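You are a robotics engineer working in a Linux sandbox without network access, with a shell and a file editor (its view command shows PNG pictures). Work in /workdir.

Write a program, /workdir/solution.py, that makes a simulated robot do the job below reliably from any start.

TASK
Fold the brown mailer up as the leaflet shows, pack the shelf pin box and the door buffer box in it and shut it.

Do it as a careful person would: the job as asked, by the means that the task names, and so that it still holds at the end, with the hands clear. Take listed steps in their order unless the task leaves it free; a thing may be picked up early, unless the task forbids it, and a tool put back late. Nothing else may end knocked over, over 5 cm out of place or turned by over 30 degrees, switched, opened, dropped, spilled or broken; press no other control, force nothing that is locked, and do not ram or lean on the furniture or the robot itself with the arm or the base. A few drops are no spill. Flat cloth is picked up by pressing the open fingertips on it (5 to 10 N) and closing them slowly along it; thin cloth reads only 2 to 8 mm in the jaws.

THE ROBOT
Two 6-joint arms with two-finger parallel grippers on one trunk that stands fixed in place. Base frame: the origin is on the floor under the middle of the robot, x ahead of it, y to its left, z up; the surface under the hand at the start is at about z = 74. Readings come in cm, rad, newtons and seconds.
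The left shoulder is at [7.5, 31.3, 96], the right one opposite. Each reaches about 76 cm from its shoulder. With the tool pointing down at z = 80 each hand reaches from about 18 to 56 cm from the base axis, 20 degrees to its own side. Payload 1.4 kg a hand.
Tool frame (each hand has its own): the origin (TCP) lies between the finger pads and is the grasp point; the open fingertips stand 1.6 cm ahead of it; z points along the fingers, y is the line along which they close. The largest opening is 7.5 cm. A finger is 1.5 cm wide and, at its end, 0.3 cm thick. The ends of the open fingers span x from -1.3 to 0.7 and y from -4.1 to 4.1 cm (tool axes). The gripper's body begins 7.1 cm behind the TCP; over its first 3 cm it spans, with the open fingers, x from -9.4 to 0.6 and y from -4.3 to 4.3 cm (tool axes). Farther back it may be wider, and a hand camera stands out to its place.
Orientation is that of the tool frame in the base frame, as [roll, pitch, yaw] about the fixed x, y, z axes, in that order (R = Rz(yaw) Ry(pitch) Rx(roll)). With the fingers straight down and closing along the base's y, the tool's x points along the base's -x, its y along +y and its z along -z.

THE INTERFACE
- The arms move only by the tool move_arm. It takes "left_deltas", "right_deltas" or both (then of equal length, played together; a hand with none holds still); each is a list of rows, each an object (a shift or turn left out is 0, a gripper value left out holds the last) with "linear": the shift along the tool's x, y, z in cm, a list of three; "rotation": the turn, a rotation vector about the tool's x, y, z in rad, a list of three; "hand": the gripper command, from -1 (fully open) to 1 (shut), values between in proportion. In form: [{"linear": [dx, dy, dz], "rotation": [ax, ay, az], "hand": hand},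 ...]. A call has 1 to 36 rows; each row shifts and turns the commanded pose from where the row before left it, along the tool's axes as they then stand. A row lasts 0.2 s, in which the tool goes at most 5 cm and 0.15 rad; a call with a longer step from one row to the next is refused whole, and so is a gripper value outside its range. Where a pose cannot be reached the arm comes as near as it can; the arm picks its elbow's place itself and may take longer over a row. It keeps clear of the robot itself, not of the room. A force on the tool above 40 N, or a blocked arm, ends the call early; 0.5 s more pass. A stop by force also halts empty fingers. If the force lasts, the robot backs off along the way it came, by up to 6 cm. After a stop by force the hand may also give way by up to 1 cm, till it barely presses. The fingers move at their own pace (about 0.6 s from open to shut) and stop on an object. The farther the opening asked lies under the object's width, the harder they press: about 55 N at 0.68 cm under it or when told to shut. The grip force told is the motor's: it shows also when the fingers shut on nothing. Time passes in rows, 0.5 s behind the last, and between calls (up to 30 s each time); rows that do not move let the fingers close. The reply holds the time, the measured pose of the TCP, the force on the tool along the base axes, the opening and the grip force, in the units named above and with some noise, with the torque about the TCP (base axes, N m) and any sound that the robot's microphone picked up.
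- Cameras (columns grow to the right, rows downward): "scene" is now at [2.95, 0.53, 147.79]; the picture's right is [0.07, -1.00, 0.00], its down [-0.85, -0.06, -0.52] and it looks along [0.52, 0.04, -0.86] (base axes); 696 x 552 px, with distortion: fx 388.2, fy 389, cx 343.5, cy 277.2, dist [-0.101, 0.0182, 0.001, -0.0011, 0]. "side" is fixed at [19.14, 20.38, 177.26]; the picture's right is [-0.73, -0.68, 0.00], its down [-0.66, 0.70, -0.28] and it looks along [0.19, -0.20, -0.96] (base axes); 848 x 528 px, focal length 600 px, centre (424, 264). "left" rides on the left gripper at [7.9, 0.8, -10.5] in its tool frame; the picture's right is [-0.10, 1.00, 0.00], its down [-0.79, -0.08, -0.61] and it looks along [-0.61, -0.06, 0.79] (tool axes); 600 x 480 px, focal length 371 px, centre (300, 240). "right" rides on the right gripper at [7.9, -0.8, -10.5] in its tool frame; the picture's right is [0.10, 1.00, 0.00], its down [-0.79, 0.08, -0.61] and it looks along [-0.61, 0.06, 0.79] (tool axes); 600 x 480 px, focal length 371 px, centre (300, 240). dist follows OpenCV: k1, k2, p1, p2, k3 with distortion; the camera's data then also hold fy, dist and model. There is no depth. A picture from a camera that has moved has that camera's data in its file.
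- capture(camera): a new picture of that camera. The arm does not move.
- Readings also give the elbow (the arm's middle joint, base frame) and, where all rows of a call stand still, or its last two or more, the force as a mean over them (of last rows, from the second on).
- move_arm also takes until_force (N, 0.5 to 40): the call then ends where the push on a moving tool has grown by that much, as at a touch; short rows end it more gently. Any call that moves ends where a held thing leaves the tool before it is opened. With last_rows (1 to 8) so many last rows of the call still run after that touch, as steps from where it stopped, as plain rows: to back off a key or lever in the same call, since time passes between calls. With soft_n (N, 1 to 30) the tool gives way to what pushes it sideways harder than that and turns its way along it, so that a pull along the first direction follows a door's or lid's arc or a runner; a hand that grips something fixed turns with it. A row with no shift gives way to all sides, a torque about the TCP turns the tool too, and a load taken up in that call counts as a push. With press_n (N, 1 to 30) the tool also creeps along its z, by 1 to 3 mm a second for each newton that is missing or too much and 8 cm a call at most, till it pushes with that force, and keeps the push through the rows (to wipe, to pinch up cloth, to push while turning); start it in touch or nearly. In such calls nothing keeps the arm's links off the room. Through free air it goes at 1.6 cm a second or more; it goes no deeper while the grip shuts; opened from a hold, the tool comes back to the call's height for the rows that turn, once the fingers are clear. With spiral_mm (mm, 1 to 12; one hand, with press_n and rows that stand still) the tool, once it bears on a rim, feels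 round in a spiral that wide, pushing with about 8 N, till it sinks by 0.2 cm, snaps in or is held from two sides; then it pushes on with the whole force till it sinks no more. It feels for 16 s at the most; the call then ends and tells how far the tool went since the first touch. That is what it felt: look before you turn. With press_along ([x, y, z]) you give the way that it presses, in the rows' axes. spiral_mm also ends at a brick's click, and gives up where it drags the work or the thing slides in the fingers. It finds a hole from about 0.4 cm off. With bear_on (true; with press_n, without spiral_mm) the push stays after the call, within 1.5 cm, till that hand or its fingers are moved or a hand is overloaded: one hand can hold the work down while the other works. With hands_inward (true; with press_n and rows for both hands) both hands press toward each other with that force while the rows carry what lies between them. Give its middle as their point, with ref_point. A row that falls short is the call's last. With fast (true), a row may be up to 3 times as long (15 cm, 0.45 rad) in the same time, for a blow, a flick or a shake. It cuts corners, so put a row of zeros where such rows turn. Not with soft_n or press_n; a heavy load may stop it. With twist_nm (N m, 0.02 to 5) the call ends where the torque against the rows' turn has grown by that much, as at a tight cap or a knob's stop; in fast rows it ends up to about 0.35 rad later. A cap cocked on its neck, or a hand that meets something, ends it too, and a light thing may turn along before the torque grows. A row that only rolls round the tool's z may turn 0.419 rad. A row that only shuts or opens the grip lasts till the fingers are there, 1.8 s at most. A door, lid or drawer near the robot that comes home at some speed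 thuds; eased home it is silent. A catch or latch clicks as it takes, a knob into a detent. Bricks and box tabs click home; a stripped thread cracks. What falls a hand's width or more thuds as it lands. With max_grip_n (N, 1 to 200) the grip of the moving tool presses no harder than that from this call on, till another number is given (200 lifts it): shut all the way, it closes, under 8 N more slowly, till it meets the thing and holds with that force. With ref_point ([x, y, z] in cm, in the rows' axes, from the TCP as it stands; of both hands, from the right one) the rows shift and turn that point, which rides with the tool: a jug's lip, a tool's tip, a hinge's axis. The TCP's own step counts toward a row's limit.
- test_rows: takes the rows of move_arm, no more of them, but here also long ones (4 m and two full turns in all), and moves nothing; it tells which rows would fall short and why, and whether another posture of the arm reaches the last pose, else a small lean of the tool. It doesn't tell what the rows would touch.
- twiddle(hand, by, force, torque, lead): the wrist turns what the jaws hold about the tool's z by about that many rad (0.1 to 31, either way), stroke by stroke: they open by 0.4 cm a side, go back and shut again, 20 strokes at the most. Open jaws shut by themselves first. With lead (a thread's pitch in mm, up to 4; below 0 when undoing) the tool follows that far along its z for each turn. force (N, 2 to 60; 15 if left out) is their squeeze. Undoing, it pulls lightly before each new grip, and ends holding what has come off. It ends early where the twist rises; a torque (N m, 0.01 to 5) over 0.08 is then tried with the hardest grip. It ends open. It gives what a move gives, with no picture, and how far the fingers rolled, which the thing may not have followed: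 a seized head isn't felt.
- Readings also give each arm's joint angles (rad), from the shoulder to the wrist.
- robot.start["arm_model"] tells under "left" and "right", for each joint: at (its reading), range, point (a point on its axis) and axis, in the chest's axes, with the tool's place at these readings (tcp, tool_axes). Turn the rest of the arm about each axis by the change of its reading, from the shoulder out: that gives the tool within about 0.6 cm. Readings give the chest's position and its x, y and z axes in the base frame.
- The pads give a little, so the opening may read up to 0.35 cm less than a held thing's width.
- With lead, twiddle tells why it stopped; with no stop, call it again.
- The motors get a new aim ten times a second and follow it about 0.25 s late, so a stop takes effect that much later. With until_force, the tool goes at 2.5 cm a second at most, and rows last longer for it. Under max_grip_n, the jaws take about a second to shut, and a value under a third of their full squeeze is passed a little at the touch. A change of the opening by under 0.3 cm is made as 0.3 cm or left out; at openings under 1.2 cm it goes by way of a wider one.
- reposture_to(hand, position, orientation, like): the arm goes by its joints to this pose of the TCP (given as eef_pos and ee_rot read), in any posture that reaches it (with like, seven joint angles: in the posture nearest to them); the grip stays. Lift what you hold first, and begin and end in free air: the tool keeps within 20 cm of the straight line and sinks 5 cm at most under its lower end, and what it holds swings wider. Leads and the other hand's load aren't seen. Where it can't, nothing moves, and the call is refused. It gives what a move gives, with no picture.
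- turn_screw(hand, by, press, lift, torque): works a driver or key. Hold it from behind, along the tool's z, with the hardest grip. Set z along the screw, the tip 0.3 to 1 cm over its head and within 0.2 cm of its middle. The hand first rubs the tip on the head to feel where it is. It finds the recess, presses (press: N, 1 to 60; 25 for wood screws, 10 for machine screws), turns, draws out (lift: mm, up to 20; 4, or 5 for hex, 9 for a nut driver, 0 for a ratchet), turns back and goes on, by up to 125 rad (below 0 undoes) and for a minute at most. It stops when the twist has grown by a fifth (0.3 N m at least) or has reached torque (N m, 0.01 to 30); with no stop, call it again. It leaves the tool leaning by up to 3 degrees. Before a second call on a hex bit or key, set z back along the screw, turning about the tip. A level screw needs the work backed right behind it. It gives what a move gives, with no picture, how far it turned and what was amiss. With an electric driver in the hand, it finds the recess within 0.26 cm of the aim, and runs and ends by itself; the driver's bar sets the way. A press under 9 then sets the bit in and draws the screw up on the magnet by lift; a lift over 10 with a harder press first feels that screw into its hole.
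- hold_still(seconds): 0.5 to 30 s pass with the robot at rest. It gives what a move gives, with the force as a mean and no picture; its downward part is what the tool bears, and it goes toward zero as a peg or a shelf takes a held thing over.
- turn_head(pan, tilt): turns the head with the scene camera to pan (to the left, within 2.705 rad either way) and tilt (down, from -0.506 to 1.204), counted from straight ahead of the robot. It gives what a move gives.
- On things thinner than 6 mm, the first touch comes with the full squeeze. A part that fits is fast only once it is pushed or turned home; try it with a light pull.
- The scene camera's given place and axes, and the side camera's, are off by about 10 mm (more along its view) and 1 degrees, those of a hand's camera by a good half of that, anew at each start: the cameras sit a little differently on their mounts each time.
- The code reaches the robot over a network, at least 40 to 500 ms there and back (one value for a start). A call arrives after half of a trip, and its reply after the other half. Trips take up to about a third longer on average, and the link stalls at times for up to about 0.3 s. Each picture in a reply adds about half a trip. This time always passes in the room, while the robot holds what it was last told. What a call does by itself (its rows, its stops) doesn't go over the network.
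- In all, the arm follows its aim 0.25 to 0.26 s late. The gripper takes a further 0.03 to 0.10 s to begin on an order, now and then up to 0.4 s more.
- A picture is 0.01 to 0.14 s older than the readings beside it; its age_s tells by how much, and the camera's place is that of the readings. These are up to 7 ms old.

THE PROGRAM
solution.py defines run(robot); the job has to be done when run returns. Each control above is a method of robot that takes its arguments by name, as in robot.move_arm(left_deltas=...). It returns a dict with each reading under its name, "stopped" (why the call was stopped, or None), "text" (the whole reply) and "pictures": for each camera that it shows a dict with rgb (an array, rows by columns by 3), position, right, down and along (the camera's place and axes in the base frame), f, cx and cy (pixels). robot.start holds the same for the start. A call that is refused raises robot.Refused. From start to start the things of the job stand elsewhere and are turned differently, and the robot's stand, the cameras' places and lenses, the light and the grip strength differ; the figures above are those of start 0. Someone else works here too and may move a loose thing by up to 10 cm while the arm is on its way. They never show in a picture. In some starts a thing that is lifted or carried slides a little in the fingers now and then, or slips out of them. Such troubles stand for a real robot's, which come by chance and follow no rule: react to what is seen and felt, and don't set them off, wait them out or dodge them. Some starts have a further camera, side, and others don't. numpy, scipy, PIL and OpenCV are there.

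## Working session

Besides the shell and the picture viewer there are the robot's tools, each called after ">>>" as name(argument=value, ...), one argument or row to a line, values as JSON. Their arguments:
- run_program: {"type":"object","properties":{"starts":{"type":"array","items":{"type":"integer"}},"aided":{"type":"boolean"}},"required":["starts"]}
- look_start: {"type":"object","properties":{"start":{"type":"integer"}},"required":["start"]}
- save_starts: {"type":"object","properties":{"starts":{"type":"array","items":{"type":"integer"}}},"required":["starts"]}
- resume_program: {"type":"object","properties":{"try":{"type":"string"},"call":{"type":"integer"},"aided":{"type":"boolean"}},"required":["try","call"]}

Start 0 reads:
clock: 0.0
left_eef_pos: [23.15, 49.23, 102.62]
left_ee_rot: [3.131, -0.003, -3.138]
left_wrist_force: [-0.5, 1.0, 0.1]
left_wrist_torque: [0.01, -0.02, -0.02]
left_finger_gap: 7.5
left_gripper_force: 0.0
left_joint angles: [-0.723, 0.075, 0.0, 1.564, 1.499, 1.581, -0.719]
left_elbow: [9.01, 32.6, 122.3]
right_eef_pos: [32.18, -8.8, 95.23]
right_ee_rot: [3.135, 0.0, -3.136]
right_wrist_force: [-0.6, -0.7, 0.6]
right_wrist_torque: [-0.03, -0.03, 0.01]
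right_finger_gap: 7.5
right_gripper_force: 0.0
right_joint angles: [0.604, 0.386, 0.0, 1.475, 1.278, 1.566, 0.599]
right_elbow: [15.79, -23.19, 120.5]
chest position: [-0.0, 0.0, 95.98]
chest axes: [[1.0, 0.0, 0.0], [0.0, 1.0, 0.0], [0.0, 0.0, 1.0]]
head pan, tilt: [0.07, 1.028]
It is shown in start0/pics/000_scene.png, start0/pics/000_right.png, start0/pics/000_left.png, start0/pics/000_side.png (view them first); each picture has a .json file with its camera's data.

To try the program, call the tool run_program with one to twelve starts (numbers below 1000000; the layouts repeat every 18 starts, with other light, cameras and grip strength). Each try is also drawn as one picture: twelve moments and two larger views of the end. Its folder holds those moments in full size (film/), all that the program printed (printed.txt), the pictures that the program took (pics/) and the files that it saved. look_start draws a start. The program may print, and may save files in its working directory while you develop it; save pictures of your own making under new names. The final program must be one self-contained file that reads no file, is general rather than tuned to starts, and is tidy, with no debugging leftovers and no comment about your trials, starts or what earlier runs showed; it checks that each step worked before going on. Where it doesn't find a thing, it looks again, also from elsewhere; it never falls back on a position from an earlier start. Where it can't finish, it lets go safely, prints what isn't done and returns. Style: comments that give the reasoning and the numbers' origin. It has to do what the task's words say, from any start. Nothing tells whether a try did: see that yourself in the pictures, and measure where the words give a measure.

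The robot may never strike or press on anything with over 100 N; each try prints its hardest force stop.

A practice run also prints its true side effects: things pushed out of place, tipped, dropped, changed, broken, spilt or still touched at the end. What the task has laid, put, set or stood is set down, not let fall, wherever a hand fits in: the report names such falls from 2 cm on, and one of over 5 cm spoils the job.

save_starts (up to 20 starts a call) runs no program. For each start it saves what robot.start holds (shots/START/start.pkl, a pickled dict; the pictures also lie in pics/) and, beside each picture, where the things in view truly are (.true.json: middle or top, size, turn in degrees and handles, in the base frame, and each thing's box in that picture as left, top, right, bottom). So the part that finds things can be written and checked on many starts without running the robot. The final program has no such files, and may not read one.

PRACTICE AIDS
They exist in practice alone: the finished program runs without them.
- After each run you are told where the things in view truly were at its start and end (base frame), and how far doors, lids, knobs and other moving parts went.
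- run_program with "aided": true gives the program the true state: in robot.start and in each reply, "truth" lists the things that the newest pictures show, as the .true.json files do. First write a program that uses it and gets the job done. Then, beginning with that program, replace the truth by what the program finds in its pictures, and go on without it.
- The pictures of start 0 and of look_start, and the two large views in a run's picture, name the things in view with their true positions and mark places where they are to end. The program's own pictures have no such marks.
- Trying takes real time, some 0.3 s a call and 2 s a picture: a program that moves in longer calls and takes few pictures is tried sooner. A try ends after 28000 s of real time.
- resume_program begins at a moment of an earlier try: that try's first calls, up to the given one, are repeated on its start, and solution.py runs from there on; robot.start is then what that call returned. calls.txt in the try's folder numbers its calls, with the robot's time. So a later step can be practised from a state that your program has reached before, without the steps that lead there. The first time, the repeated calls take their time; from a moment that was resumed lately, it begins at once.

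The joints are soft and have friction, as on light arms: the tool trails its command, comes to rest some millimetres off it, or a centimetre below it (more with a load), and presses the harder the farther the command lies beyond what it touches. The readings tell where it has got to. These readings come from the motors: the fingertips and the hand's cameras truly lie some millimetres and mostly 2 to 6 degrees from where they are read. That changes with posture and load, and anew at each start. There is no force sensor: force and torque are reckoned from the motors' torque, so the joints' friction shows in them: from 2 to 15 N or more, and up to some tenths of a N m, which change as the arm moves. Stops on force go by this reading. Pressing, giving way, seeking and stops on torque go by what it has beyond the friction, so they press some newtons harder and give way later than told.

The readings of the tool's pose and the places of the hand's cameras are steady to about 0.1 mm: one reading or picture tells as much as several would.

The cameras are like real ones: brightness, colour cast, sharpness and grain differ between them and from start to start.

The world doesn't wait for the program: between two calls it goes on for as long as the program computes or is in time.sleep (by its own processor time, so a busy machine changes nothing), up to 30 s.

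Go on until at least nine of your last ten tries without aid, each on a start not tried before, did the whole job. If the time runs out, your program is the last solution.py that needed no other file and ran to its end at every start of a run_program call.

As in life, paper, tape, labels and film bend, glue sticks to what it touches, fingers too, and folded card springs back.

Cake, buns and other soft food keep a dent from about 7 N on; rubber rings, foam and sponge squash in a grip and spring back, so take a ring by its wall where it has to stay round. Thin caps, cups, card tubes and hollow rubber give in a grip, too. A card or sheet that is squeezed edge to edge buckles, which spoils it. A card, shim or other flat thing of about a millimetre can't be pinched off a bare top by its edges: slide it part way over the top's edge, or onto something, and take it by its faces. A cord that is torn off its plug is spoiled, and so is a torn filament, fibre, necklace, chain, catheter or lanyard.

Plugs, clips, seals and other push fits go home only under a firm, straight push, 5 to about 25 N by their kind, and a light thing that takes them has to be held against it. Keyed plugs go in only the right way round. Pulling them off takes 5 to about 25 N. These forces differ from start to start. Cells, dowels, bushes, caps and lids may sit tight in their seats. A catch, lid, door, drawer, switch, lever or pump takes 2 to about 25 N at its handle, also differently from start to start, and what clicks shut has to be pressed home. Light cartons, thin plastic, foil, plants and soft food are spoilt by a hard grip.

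```bash
cd /workdir; ls -laR . | head -50; for f in start0/pics/*.json; do echo $f; cat $f; echo; done; nproc; free -g; python3 -c "import cv2, scipy, numpy; print(cv2.__version__, scipy.__version__, numpy.__version__)"
```

```text
.:
total 16
drwxr-xr-x  4 agent agent 4096 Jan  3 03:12 .
drwxr-xr-x 22 root  root  4096 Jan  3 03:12 ..
drwxr-xr-x  2 agent agent 4096 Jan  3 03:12 pics
drwxr-xr-x  3 agent agent 4096 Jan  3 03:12 start0

./pics:
total 8
drwxr-xr-x 2 agent agent 4096 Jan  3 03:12 .
drwxr-xr-x 4 agent agent 4096 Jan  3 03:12 ..

./start0:
total 12
drwxr-xr-x 3 agent agent 4096 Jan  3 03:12 .
drwxr-xr-x 4 agent agent 4096 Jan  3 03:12 ..
drwxr-xr-x 2 agent agent 4096 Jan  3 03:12 pics

./start0/pics:
total 1992
drwxr-xr-x 2 agent agent   4096 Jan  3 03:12 .
drwxr-xr-x 3 agent agent   4096 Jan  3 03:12 ..
-rw-r--r-- 1 agent agent    195 Jan  1  1970 000_left.json
-rw-r--r-- 1 agent agent 418591 Jan  1  1970 000_left.png
-rw-r--r-- 1 agent agent    196 Jan  1  1970 000_right.json
-rw-r--r-- 1 agent agent 344360 Jan  1  1970 000_right.png
-rw-r--r-- 1 agent agent    270 Jan  1  1970 000_scene.json
-rw-r--r-- 1 agent agent 590018 Jan  1  1970 000_scene.png
-rw-r--r-- 1 agent agent    196 Jan  1  1970 000_side.json
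-rw-r--r-- 1 agent agent 651005 Jan  1  1970 000_side.png
start0/pics/000_left.json
{"position": [15.2, 49.82, 113.19], "right": [0.095, 0.9954, 0.0118], "down": [0.7893, -0.0825, 0.6084], "along": [0.6066, -0.0485, -0.7935], "f": 370.7, "cx": 300.0, "cy": 240.0, "age_s": 0.019}
start0/pics/000_right.json
{"position": [24.25, -9.73, 105.68], "right": [-0.1014, 0.9948, 0.0092], "down": [0.7862, 0.0745, 0.6135], "along": [0.6096, 0.0695, -0.7897], "f": 370.7, "cx": 300.0, "cy": 240.0, "age_s": 0.022}
start0/pics/000_scene.json
{"position": [2.95, 0.53, 147.79], "right": [0.0704, -0.9975, 0.0], "down": [-0.8543, -0.0603, -0.5163], "along": [0.515, 0.0364, -0.8564], "f": 388.2, "cx": 343.5, "cy": 277.2, "fy": 389.0, "dist": [-0.101, 0.0182, 0.001, -0.0011, 0], "model": "radial", "age_s": 0.051}
start0/pics/000_side.json
{"position": [19.14, 20.38, 177.26], "right": [-0.7304, -0.683, 0.0], "down": [-0.6559, 0.7014, -0.2791], "along": [0.1907, -0.2039, -0.9602], "f": 600.1, "cx": 424.0, "cy": 264.0, "age_s": 0.057}
2
               total        used        free      shared  buff/cache   available
Mem:               3           0           3           0           0           3
Swap:              0           0           0
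4.12.0 1.16.1 2.3.5
```

View /workdir/start0/pics/000_scene.png

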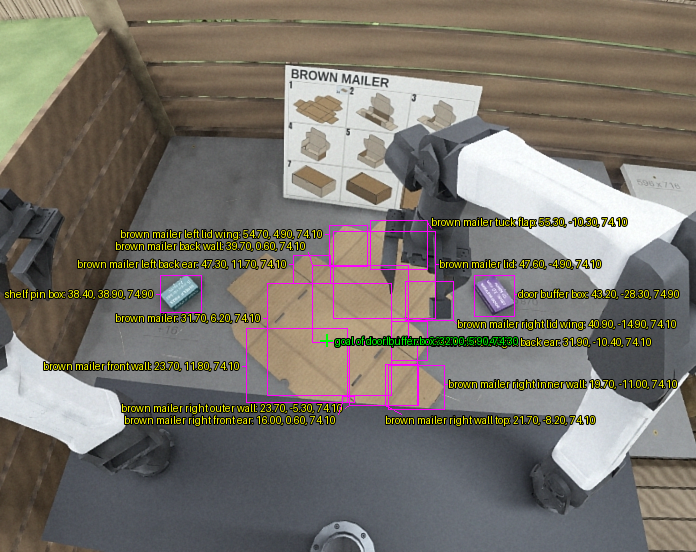

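View /workdir/start0/pics/000_right.png

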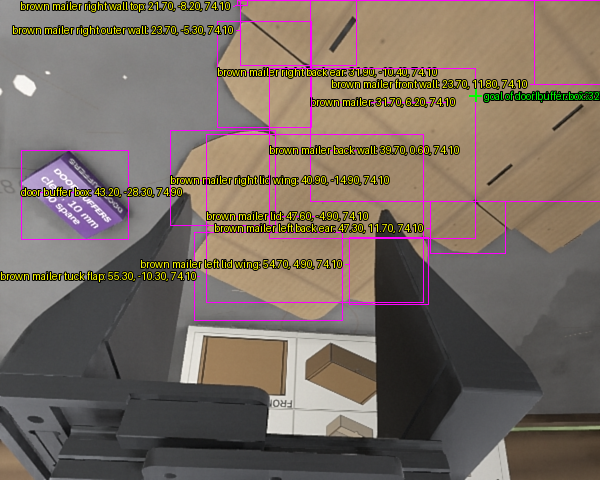

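View /workdir/start0/pics/000_left.png

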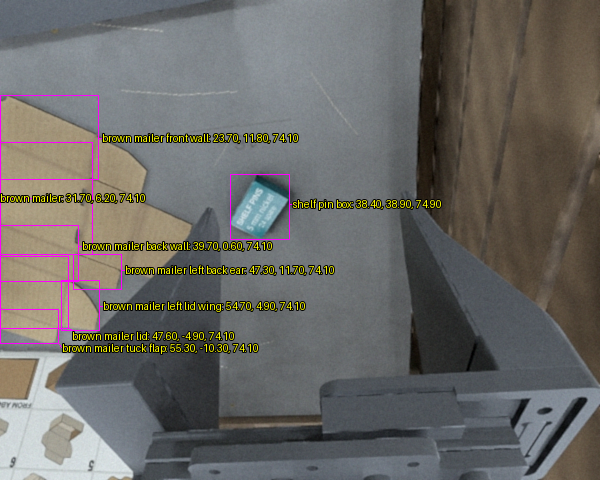

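View /workdir/start0/pics/000_side.png

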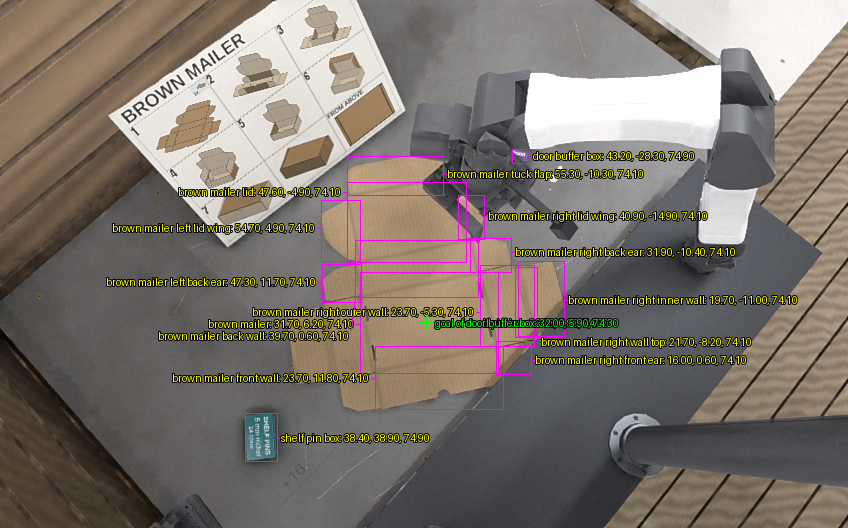

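>>> save_starts(
  starts=[0,1,2,3,4,5,6,7,8,9,10,11,12,13,14,15,16,17],
)

```text
shots/0: start.pkl, pics/000_scene.true.json, pics/000_right.true.json, pics/000_left.true.json, pics/000_side.true.json
shots/1: start.pkl, pics/000_scene.true.json, pics/000_right.true.json, pics/000_left.true.json, pics/000_side.true.json
shots/2: start.pkl, pics/000_scene.true.json, pics/000_right.true.json, pics/000_left.true.json, pics/000_side.true.json
shots/3: start.pkl, pics/000_scene.true.json, pics/000_right.true.json, pics/000_left.true.json, pics/000_side.true.json
shots/4: start.pkl, pics/000_scene.true.json, pics/000_right.true.json, pics/000_left.true.json, pics/000_side.true.json
shots/5: start.pkl, pics/000_scene.true.json, pics/000_right.true.json, pics/000_left.true.json, pics/000_side.true.json
shots/6: start.pkl, pics/000_scene.true.json, pics/000_right.true.json, pics/000_left.true.json, pics/000_side.true.json
shots/7: start.pkl, pics/000_scene.true.json, pics/000_right.true.json, pics/000_left.true.json, pics/000_side.true.json
shots/8: start.pkl, pics/000_scene.true.json, pics/000_right.true.json, pics/000_left.true.json, pics/000_side.true.json
shots/9: start.pkl, pics/000_scene.true.json, pics/000_right.true.json, pics/000_left.true.json, pics/000_side.true.json
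shots/10: start.pkl, pics/000_scene.true.json, pics/000_right.true.json, pics/000_left.true.json, pics/000_side.true.json
shots/11: start.pkl, pics/000_scene.true.json, pics/000_right.true.json, pics/000_left.true.json, pics/000_side.true.json
shots/12: start.pkl, pics/000_scene.true.json, pics/000_right.true.json, pics/000_left.true.json, pics/000_side.true.json
shots/13: start.pkl, pics/000_scene.true.json, pics/000_right.true.json, pics/000_left.true.json, pics/000_side.true.json
shots/14: start.pkl, pics/000_scene.true.json, pics/000_right.true.json, pics/000_left.true.json, pics/000_side.true.json
shots/15: start.pkl, pics/000_scene.true.json, pics/000_right.true.json, pics/000_left.true.json, pics/000_side.true.json
shots/16: start.pkl, pics/000_scene.true.json, pics/000_right.true.json, pics/000_left.true.json, pics/000_side.true.json
shots/17: start.pkl, pics/000_scene.true.json, pics/000_right.true.json, pics/000_left.true.json, pics/000_side.true.json
```

```bash
cd /workdir; ls -R shots/0; cat shots/0/pics/000_side.true.json; echo; cat shots/0/pics/000_scene.true.json; python3 -c "
import pickle
d=pickle.load(open('shots/0/start.pkl','rb'))
for k,v in d.items():
    if k=='pictures':
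        for c,p in v.items(): print(c,{kk:(vv if kk!='rgb' else vv.shape) for kk,vv in p.items()})
    else: print(k,repr(v))
"
```

```text
shots/0:
pics
start.pkl

shots/0/pics:
000_left.json
000_left.png
000_left.true.json
000_right.json
000_right.png
000_right.true.json
000_scene.json
000_scene.png
000_scene.true.json
000_side.json
000_side.png
000_side.true.json
{"time_s": 0.0, "things": [{"name": "brown mailer", "centre": [31.7, 6.2, 74.1], "size": [21.6, 13.3, 0.3], "yaw": -125.0, "tilt": 0, "foot_top_z": [74.0, 74.3], "box": [360, 272, 498, 373]}, {"name": "shelf pin box", "centre": [38.4, 38.9, 74.9], "size": [7.0, 4.5, 1.9], "yaw": 140.0, "tilt": 0, "foot_top_z": [74.0, 75.9], "box": [245, 413, 277, 461]}, {"name": "brown mailer inside", "top": [32.0, 5.9, 74.3], "size": [17.2, 10.6], "yaw": -125.0}, {"name": "door buffer box", "centre": [43.2, -28.3, 74.9], "size": [7.5, 5.0, 1.8], "yaw": 30.0, "tilt": 0, "foot_top_z": [74.0, 75.8], "box": [512, 149, 529, 163]}, {"name": "brown mailer right back ear", "centre": [31.9, -10.4, 74.1], "handles": [[30.2, -12.2, 74.1]], "moves": "turns", "axis": [-0.82, 0.57, 0.0], "pivot": [33.8, -8.1, 74.1], "now": 0.0, "shut_open": [90.0, 0.0], "box": [470, 238, 511, 272]}, {"name": "brown mailer right outer wall", "centre": [23.7, -5.3, 74.1], "moves": "turns", "axis": [-0.82, 0.57, 0.0], "pivot": [25.5, -2.7, 74.1], "now": 0.0, "shut_open": [90.0, 0.0], "box": [480, 265, 534, 346]}, {"name": "brown mailer right wall top", "centre": [21.7, -8.2, 74.1], "moves": "turns", "axis": [-0.82, 0.57, 0.0], "pivot": [21.9, -7.9, 74.1], "now": 0.0, "shut_open": [90.0, 0.0], "box": [515, 267, 537, 337]}, {"name": "brown mailer right lid wing", "centre": [40.9, -14.9, 74.1], "handles": [[40.8, -17.6, 74.1]], "moves": "turns", "axis": [-0.82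, 0.57, 0.0], "pivot": [42.0, -12.8, 74.1], "now": 0.0, "shut_open": [90.0, 0.0], "box": [458, 195, 484, 239]}, {"name": "brown mailer back wall", "centre": [39.7, 0.6, 74.1], "moves": "turns", "axis": [-0.57, -0.82, 0.0], "pivot": [37.1, 2.4, 74.1], "now": -0.0, "shut_open": [90.0, 0.0], "box": [355, 240, 478, 297]}, {"name": "brown mailer right inner wall", "centre": [19.7, -11.0, 74.1], "handles": [[18.4, -12.9, 74.1]], "moves": "turns", "axis": [-0.82, 0.57, 0.0], "pivot": [21.5, -8.4, 74.1], "now": 0.0, "shut_open": [90.0, 0.0], "box": [518, 261, 564, 336]}, {"name": "brown mailer lid", "centre": [47.6, -4.9, 74.1], "moves": "turns", "axis": [-0.57, -0.82, 0.0], "pivot": [42.3, -1.2, 74.1], "now": -0.0, "shut_open": [90.0, 0.0], "box": [347, 182, 466, 262]}, {"name": "brown mailer right front ear", "centre": [16.0, 0.6, 74.1], "handles": [[15.0, -1.6, 74.1]], "moves": "turns", "axis": [-0.82, 0.57, 0.0], "pivot": [17.6, 3.2, 74.1], "now": -0.0, "shut_open": [90.0, 0.0], "box": [496, 341, 531, 374]}, {"name": "brown mailer front wall", "centre": [23.7, 11.8, 74.1], "moves": "turns", "axis": [0.57, 0.82, 0.0], "pivot": [26.2, 10.0, 74.1], "now": 0.0, "shut_open": [90.0, 0.0], "box": [375, 346, 503, 409]}, {"name": "brown mailer tuck flap", "centre": [55.3, -10.3, 74.1], "handles": [[56.9, -11.4, 74.1]], "moves": "turns", "axis": [-0.57, -0.82, 0.0], "pivot": [53.0, -8.6, 74.1], "now": -0.0, "shut_open": [90.0, 0.0], "box": [347, 156, 443, 195]}, {"name": "brown mailer left back ear", "centre": [47.3, 11.7, 74.1], "handles": [[48.4, 13.9, 74.1]], "moves": "turns", "axis": [0.82, -0.57, 0.0], "pivot": [45.8, 9.1, 74.1], "now": 0.0, "shut_open": [90.0, 0.0], "box": [322, 264, 361, 302]}, {"name": "brown mailer left lid wing", "centre": [54.7, 4.9, 74.1], "handles": [[57.1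, 5.9, 74.1]], "moves": "turns", "axis": [0.82, -0.57, 0.0], "pivot": [53.1, 3.1, 74.1], "now": 0.0, "shut_open": [90.0, 0.0], "box": [321, 200, 360, 261]}]}
{"time_s": 0.0, "things": [{"name": "brown mailer", "centre": [31.7, 6.2, 74.1], "size": [21.6, 13.3, 0.3], "yaw": -125.0, "tilt": 0, "foot_top_z": [74.0, 74.3], "box": [267, 283, 391, 395]}, {"name": "shelf pin box", "centre": [38.4, 38.9, 74.9], "size": [7.0, 4.5, 1.9], "yaw": 140.0, "tilt": 0, "foot_top_z": [74.0, 75.9], "box": [160, 275, 201, 312]}, {"name": "brown mailer inside", "top": [32.0, 5.9, 74.3], "size": [17.2, 10.6], "yaw": -125.0}, {"name": "door buffer box", "centre": [43.2, -28.3, 74.9], "size": [7.5, 5.0, 1.8], "yaw": 30.0, "tilt": 0, "foot_top_z": [74.0, 75.8], "box": [474, 275, 514, 316]}, {"name": "brown mailer right back ear", "centre": [31.9, -10.4, 74.1], "handles": [[30.2, -12.2, 74.1]], "moves": "turns", "axis": [-0.82, 0.57, 0.0], "pivot": [33.8, -8.1, 74.1], "now": 0.0, "shut_open": [90.0, 0.0], "box": [391, 321, 427, 360]}, {"name": "brown mailer right outer wall", "centre": [23.7, -5.3, 74.1], "moves": "turns", "axis": [-0.82, 0.57, 0.0], "pivot": [25.5, -2.7, 74.1], "now": 0.0, "shut_open": [90.0, 0.0], "box": [349, 344, 417, 405]}, {"name": "brown mailer right wall top", "centre": [21.7, -8.2, 74.1], "moves": "turns", "axis": [-0.82, 0.57, 0.0], "pivot": [21.9, -7.9, 74.1], "now": 0.0, "shut_open": [90.0, 0.0], "box": [385, 364, 418, 405]}, {"name": "brown mailer right lid wing", "centre": [40.9, -14.9, 74.1], "handles": [[40.8, -17.6, 74.1]], "moves": "turns", "axis": [-0.82, 0.57, 0.0], "pivot": [42.0, -12.8, 74.1], "now": 0.0, "shut_open": [90.0, 0.0], "box": [405, 281, 453, 320]}, {"name": "brown mailer back wall", "centre": [39.7, 0.6, 74.1], "moves": "turns", "axis": [-0.57, -0.82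, 0.0], "pivot": [37.1, 2.4, 74.1], "now": -0.0, "shut_open": [90.0, 0.0], "box": [312, 265, 408, 342]}, {"name": "brown mailer right inner wall", "centre": [19.7, -11.0, 74.1], "handles": [[18.4, -12.9, 74.1]], "moves": "turns", "axis": [-0.82, 0.57, 0.0], "pivot": [21.5, -8.4, 74.1], "now": 0.0, "shut_open": [90.0, 0.0], "box": [388, 365, 444, 409]}, {"name": "brown mailer lid", "centre": [47.6, -4.9, 74.1], "moves": "turns", "axis": [-0.57, -0.82, 0.0], "pivot": [42.3, -1.2, 74.1], "now": -0.0, "shut_open": [90.0, 0.0], "box": [333, 231, 435, 318]}, {"name": "brown mailer right front ear", "centre": [16.0, 0.6, 74.1], "handles": [[15.0, -1.6, 74.1]], "moves": "turns", "axis": [-0.82, 0.57, 0.0], "pivot": [17.6, 3.2, 74.1], "now": -0.0, "shut_open": [90.0, 0.0], "box": [342, 396, 354, 402]}, {"name": "brown mailer front wall", "centre": [23.7, 11.8, 74.1], "moves": "turns", "axis": [0.57, 0.82, 0.0], "pivot": [26.2, 10.0, 74.1], "now": 0.0, "shut_open": [90.0, 0.0], "box": [246, 328, 347, 402]}, {"name": "brown mailer tuck flap", "centre": [55.3, -10.3, 74.1], "handles": [[56.9, -11.4, 74.1]], "moves": "turns", "axis": [-0.57, -0.82, 0.0], "pivot": [53.0, -8.6, 74.1], "now": -0.0, "shut_open": [90.0, 0.0], "box": [370, 220, 427, 269]}, {"name": "brown mailer left back ear", "centre": [47.3, 11.7, 74.1], "handles": [[48.4, 13.9, 74.1]], "moves": "turns", "axis": [0.82, -0.57, 0.0], "pivot": [45.8, 9.1, 74.1], "now": 0.0, "shut_open": [90.0, 0.0], "box": [293, 255, 330, 283]}, {"name": "brown mailer left lid wing", "centre": [54.7, 4.9, 74.1], "handles": [[57.1, 5.9, 74.1]], "moves": "turns", "axis": [0.82, -0.57, 0.0], "pivot": [53.1, 3.1, 74.1], "now": 0.0, "shut_open": [90.0, 0.0], "box": [329, 225, 367, 266]}]}stopped None
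text 'clock: 0.0\nleft_eef_pos: [23.15, 49.23, 102.62]\nleft_ee_rot: [3.131, -0.003, -3.138]\nleft_wrist_force: [-0.5, 1.0, 0.1]\nleft_wrist_torque: [0.01, -0.02, -0.02]\nleft_finger_gap: 7.5\nleft_gripper_force: 0.0\nleft_joint angles: [-0.723, 0.075, 0.0, 1.564, 1.499, 1.581, -0.719]\nleft_elbow: [9.01, 32.6, 122.3]\nright_eef_pos: [32.18, -8.8, 95.23]\nright_ee_rot: [3.135, 0.0, -3.136]\nright_wrist_force: [-0.6, -0.7, 0.6]\nright_wrist_torque: [-0.03, -0.03, 0.01]\nright_finger_gap: 7.5\nright_gripper_force: 0.0\nright_joint angles: [0.604, 0.386, 0.0, 1.475, 1.278, 1.566, 0.599]\nright_elbow: [15.79, -23.19, 120.5]\nchest position: [-0.0, 0.0, 95.98]\nchest axes: [[1.0, 0.0, 0.0], [0.0, 1.0, 0.0], [0.0, 0.0, 1.0]]\nhead pan, tilt: [0.07, 1.028]'
clock 0.0
left_eef_pos [23.15, 49.23, 102.62]
left_ee_rot [3.131, -0.003, -3.138]
left_wrist_force [-0.5, 1.0, 0.1]
left_wrist_torque [0.01, -0.02, -0.02]
left_finger_gap 7.5
left_gripper_force 0.0
left_joint angles [-0.723, 0.075, 0.0, 1.564, 1.499, 1.581, -0.719]
left_elbow [9.01, 32.6, 122.3]
right_eef_pos [32.18, -8.8, 95.23]
right_ee_rot [3.135, 0.0, -3.136]
right_wrist_force [-0.6, -0.7, 0.6]
right_wrist_torque [-0.03, -0.03, 0.01]
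right_finger_gap 7.5
right_gripper_force 0.0
right_joint angles [0.604, 0.386, 0.0, 1.475, 1.278, 1.566, 0.599]
right_elbow [15.79, -23.19, 120.5]
chest position [-0.0, 0.0, 95.98]
chest axes [[1.0, 0.0, 0.0], [0.0, 1.0, 0.0], [0.0, 0.0, 1.0]]
head pan, tilt [0.07, 1.028]
scene {'position': array([  2.95,   0.53, 147.79]), 'right': array([ 0.0704, -0.9975,  0.    ]), 'down': array([-0.8543, -0.0603, -0.5163]), 'along': array([ 0.515 ,  0.0364, -0.8564]), 'f': 388.2, 'cx': 343.5, 'cy': 277.2, 'fy': 389.0, 'dist': array([-0.101 ,  0.0182,  0.001 , -0.0011,  0.    ]), 'model': 'radial', 'age_s': 0.051, 'rgb': (552, 696, 3)}
right {'position': array([ 24.25,  -9.73, 105.68]), 'right': array([-0.1014,  0.9948,  0.0092]), 'down': array([0.7862, 0.0745, 0.6135]), 'along': array([ 0.6096,  0.0695, -0.7897]), 'f': 370.7, 'cx': 300.0, 'cy': 240.0, 'age_s': 0.022, 'rgb': (480, 600, 3)}
left {'position': array([ 15.2 ,  49.82, 113.19]), 'right': array([0.095 , 0.9954, 0.0118]), 'down': array([ 0.7893, -0.0825,  0.6084]), 'along': array([ 0.6066, -0.0485, -0.7935]), 'f': 370.7, 'cx': 300.0, 'cy': 240.0, 'age_s': 0.019, 'rgb': (480, 600, 3)}
side {'position': array([ 19.14,  20.38, 177.26]), 'right': array([-0.7304, -0.683 ,  0.    ]), 'down': array([-0.6559,  0.7014, -0.2791]), 'along': array([ 0.1907, -0.2039, -0.9602]), 'f': 600.1, 'cx': 424.0, 'cy': 264.0, 'age_s': 0.057, 'rgb': (528, 848, 3)}
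arm_model {'left': {'at': [-0.72274, 0.0747, 0.0, 1.56434, 1.49906, 1.58109, -0.71908], 'range': [[-2.58309, 3.01942], [-1.53589, 2.05949], [0.0, 0.0], [0.03491, 3.05433], [-1.53589, 1.53589], [0.03491, 3.10669], [-2.05949, 2.05949]], 'point': [[6.0, 30.0, -4.09], [7.5, 31.32, 0.0], [7.5, 31.32, 0.0], [8.98, 32.62, 26.33], [27.62, 49.06, 30.64], [30.6, 51.69, 23.26], [27.62, 49.12, 19.71]], 'axis': [[0.0, 0.0, -1.0], [-0.6615, 0.75, 0.0], [0.0, 0.0, 0.0], [-0.6615, 0.75, 0.0], [-0.6615, 0.75, 0.0], [0.75, 0.6615, 0.0035], [0.0042, -0.01, 0.9999]], 'slides': [False, False, False, False, False, False, False], 'tcp': [23.17, 49.23, 6.63], 'tool_axes': [[-1.0, -0.0037, 0.0041], [-0.0036, 0.9999, 0.0101], [-0.0042, 0.01, -0.9999]]}, 'right': {'at': [0.60423, 0.38519, 0.0, 1.47411, 1.2781, 1.56486, 0.59917], 'range': [[-2.58309, 3.01942], [-1.53589, 2.05949], [0.0, 0.0], [0.03491, 3.05433], [-1.53589, 1.53589], [0.03491, 3.10669], [-2.05949, 2.05949]], 'point': [[6.0, -30.0, -4.09], [7.64, -28.86, 0.0], [7.64, -28.86, 0.0], [15.81, -23.23, 24.47], [36.54, -8.91, 23.25], [39.82, -6.65, 15.86], [36.57, -8.87, 12.32]], 'axis': [[0.0, 0.0, 1.0], [-0.5682, 0.8229, 0.0], [0.0, 0.0, 0.0], [-0.5682, 0.8229, 0.0], [-0.5682, 0.8229, 0.0], [-0.8229, -0.5682, -0.0043], [0.0002, 0.0073, -1.0]], 'slides': [False, False, False, False, False, False, False], 'tcp': [32.17, -8.8, -0.78], 'tool_axes': [[-1.0, -0.0052, -0.0002], [-0.0052, 1.0, 0.0073], [0.0002, 0.0073, -1.0]]}}
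```

```bash
cd /workdir; mkdir -p v; cat > mont.py <<'E'
import cv2,sys,numpy as np
def mont(files,out,cols=3,w=None):
    ims=[cv2.imread(f) if isinstance(f,str) else f for f in files]
    if w: ims=[cv2.resize(i,(w,int(i.shape[0]*w/i.shape[1])),interpolation=cv2.INTER_AREA) for i in ims]
    H=max(i.shape[0] for i in ims);W=max(i.shape[1] for i in ims)
    rows=(len(ims)+cols-1)//cols
    M=np.zeros((rows*H,cols*W,3),np.uint8)
    for k,i in enumerate(ims):
        M[k//cols*H:k//cols*H+i.shape[0],k%cols*W:k%cols*W+i.shape[1]]=i
    cv2.imwrite(out,M)
if __name__=='__main__':
    mont(sys.argv[4:],sys.argv[1],int(sys.argv[2]),int(sys.argv[3]))
E
python3 mont.py v/a.png 3 640 shots/{0,1,2,3,4,5,6,7,8}/pics/000_scene.png; python3 mont.py v/b.png 3 640 shots/{9,10,11,12,13,14,15,16,17}/pics/000_scene.png
python3 -c "
import cv2
i=cv2.imread('shots/0/pics/000_side.png')[0:260,100:420]
cv2.imwrite('v/c.png',cv2.resize(i,None,fx=4,fy=4,interpolation=cv2.INTER_CUBIC))"
```

```text
(no output)
```

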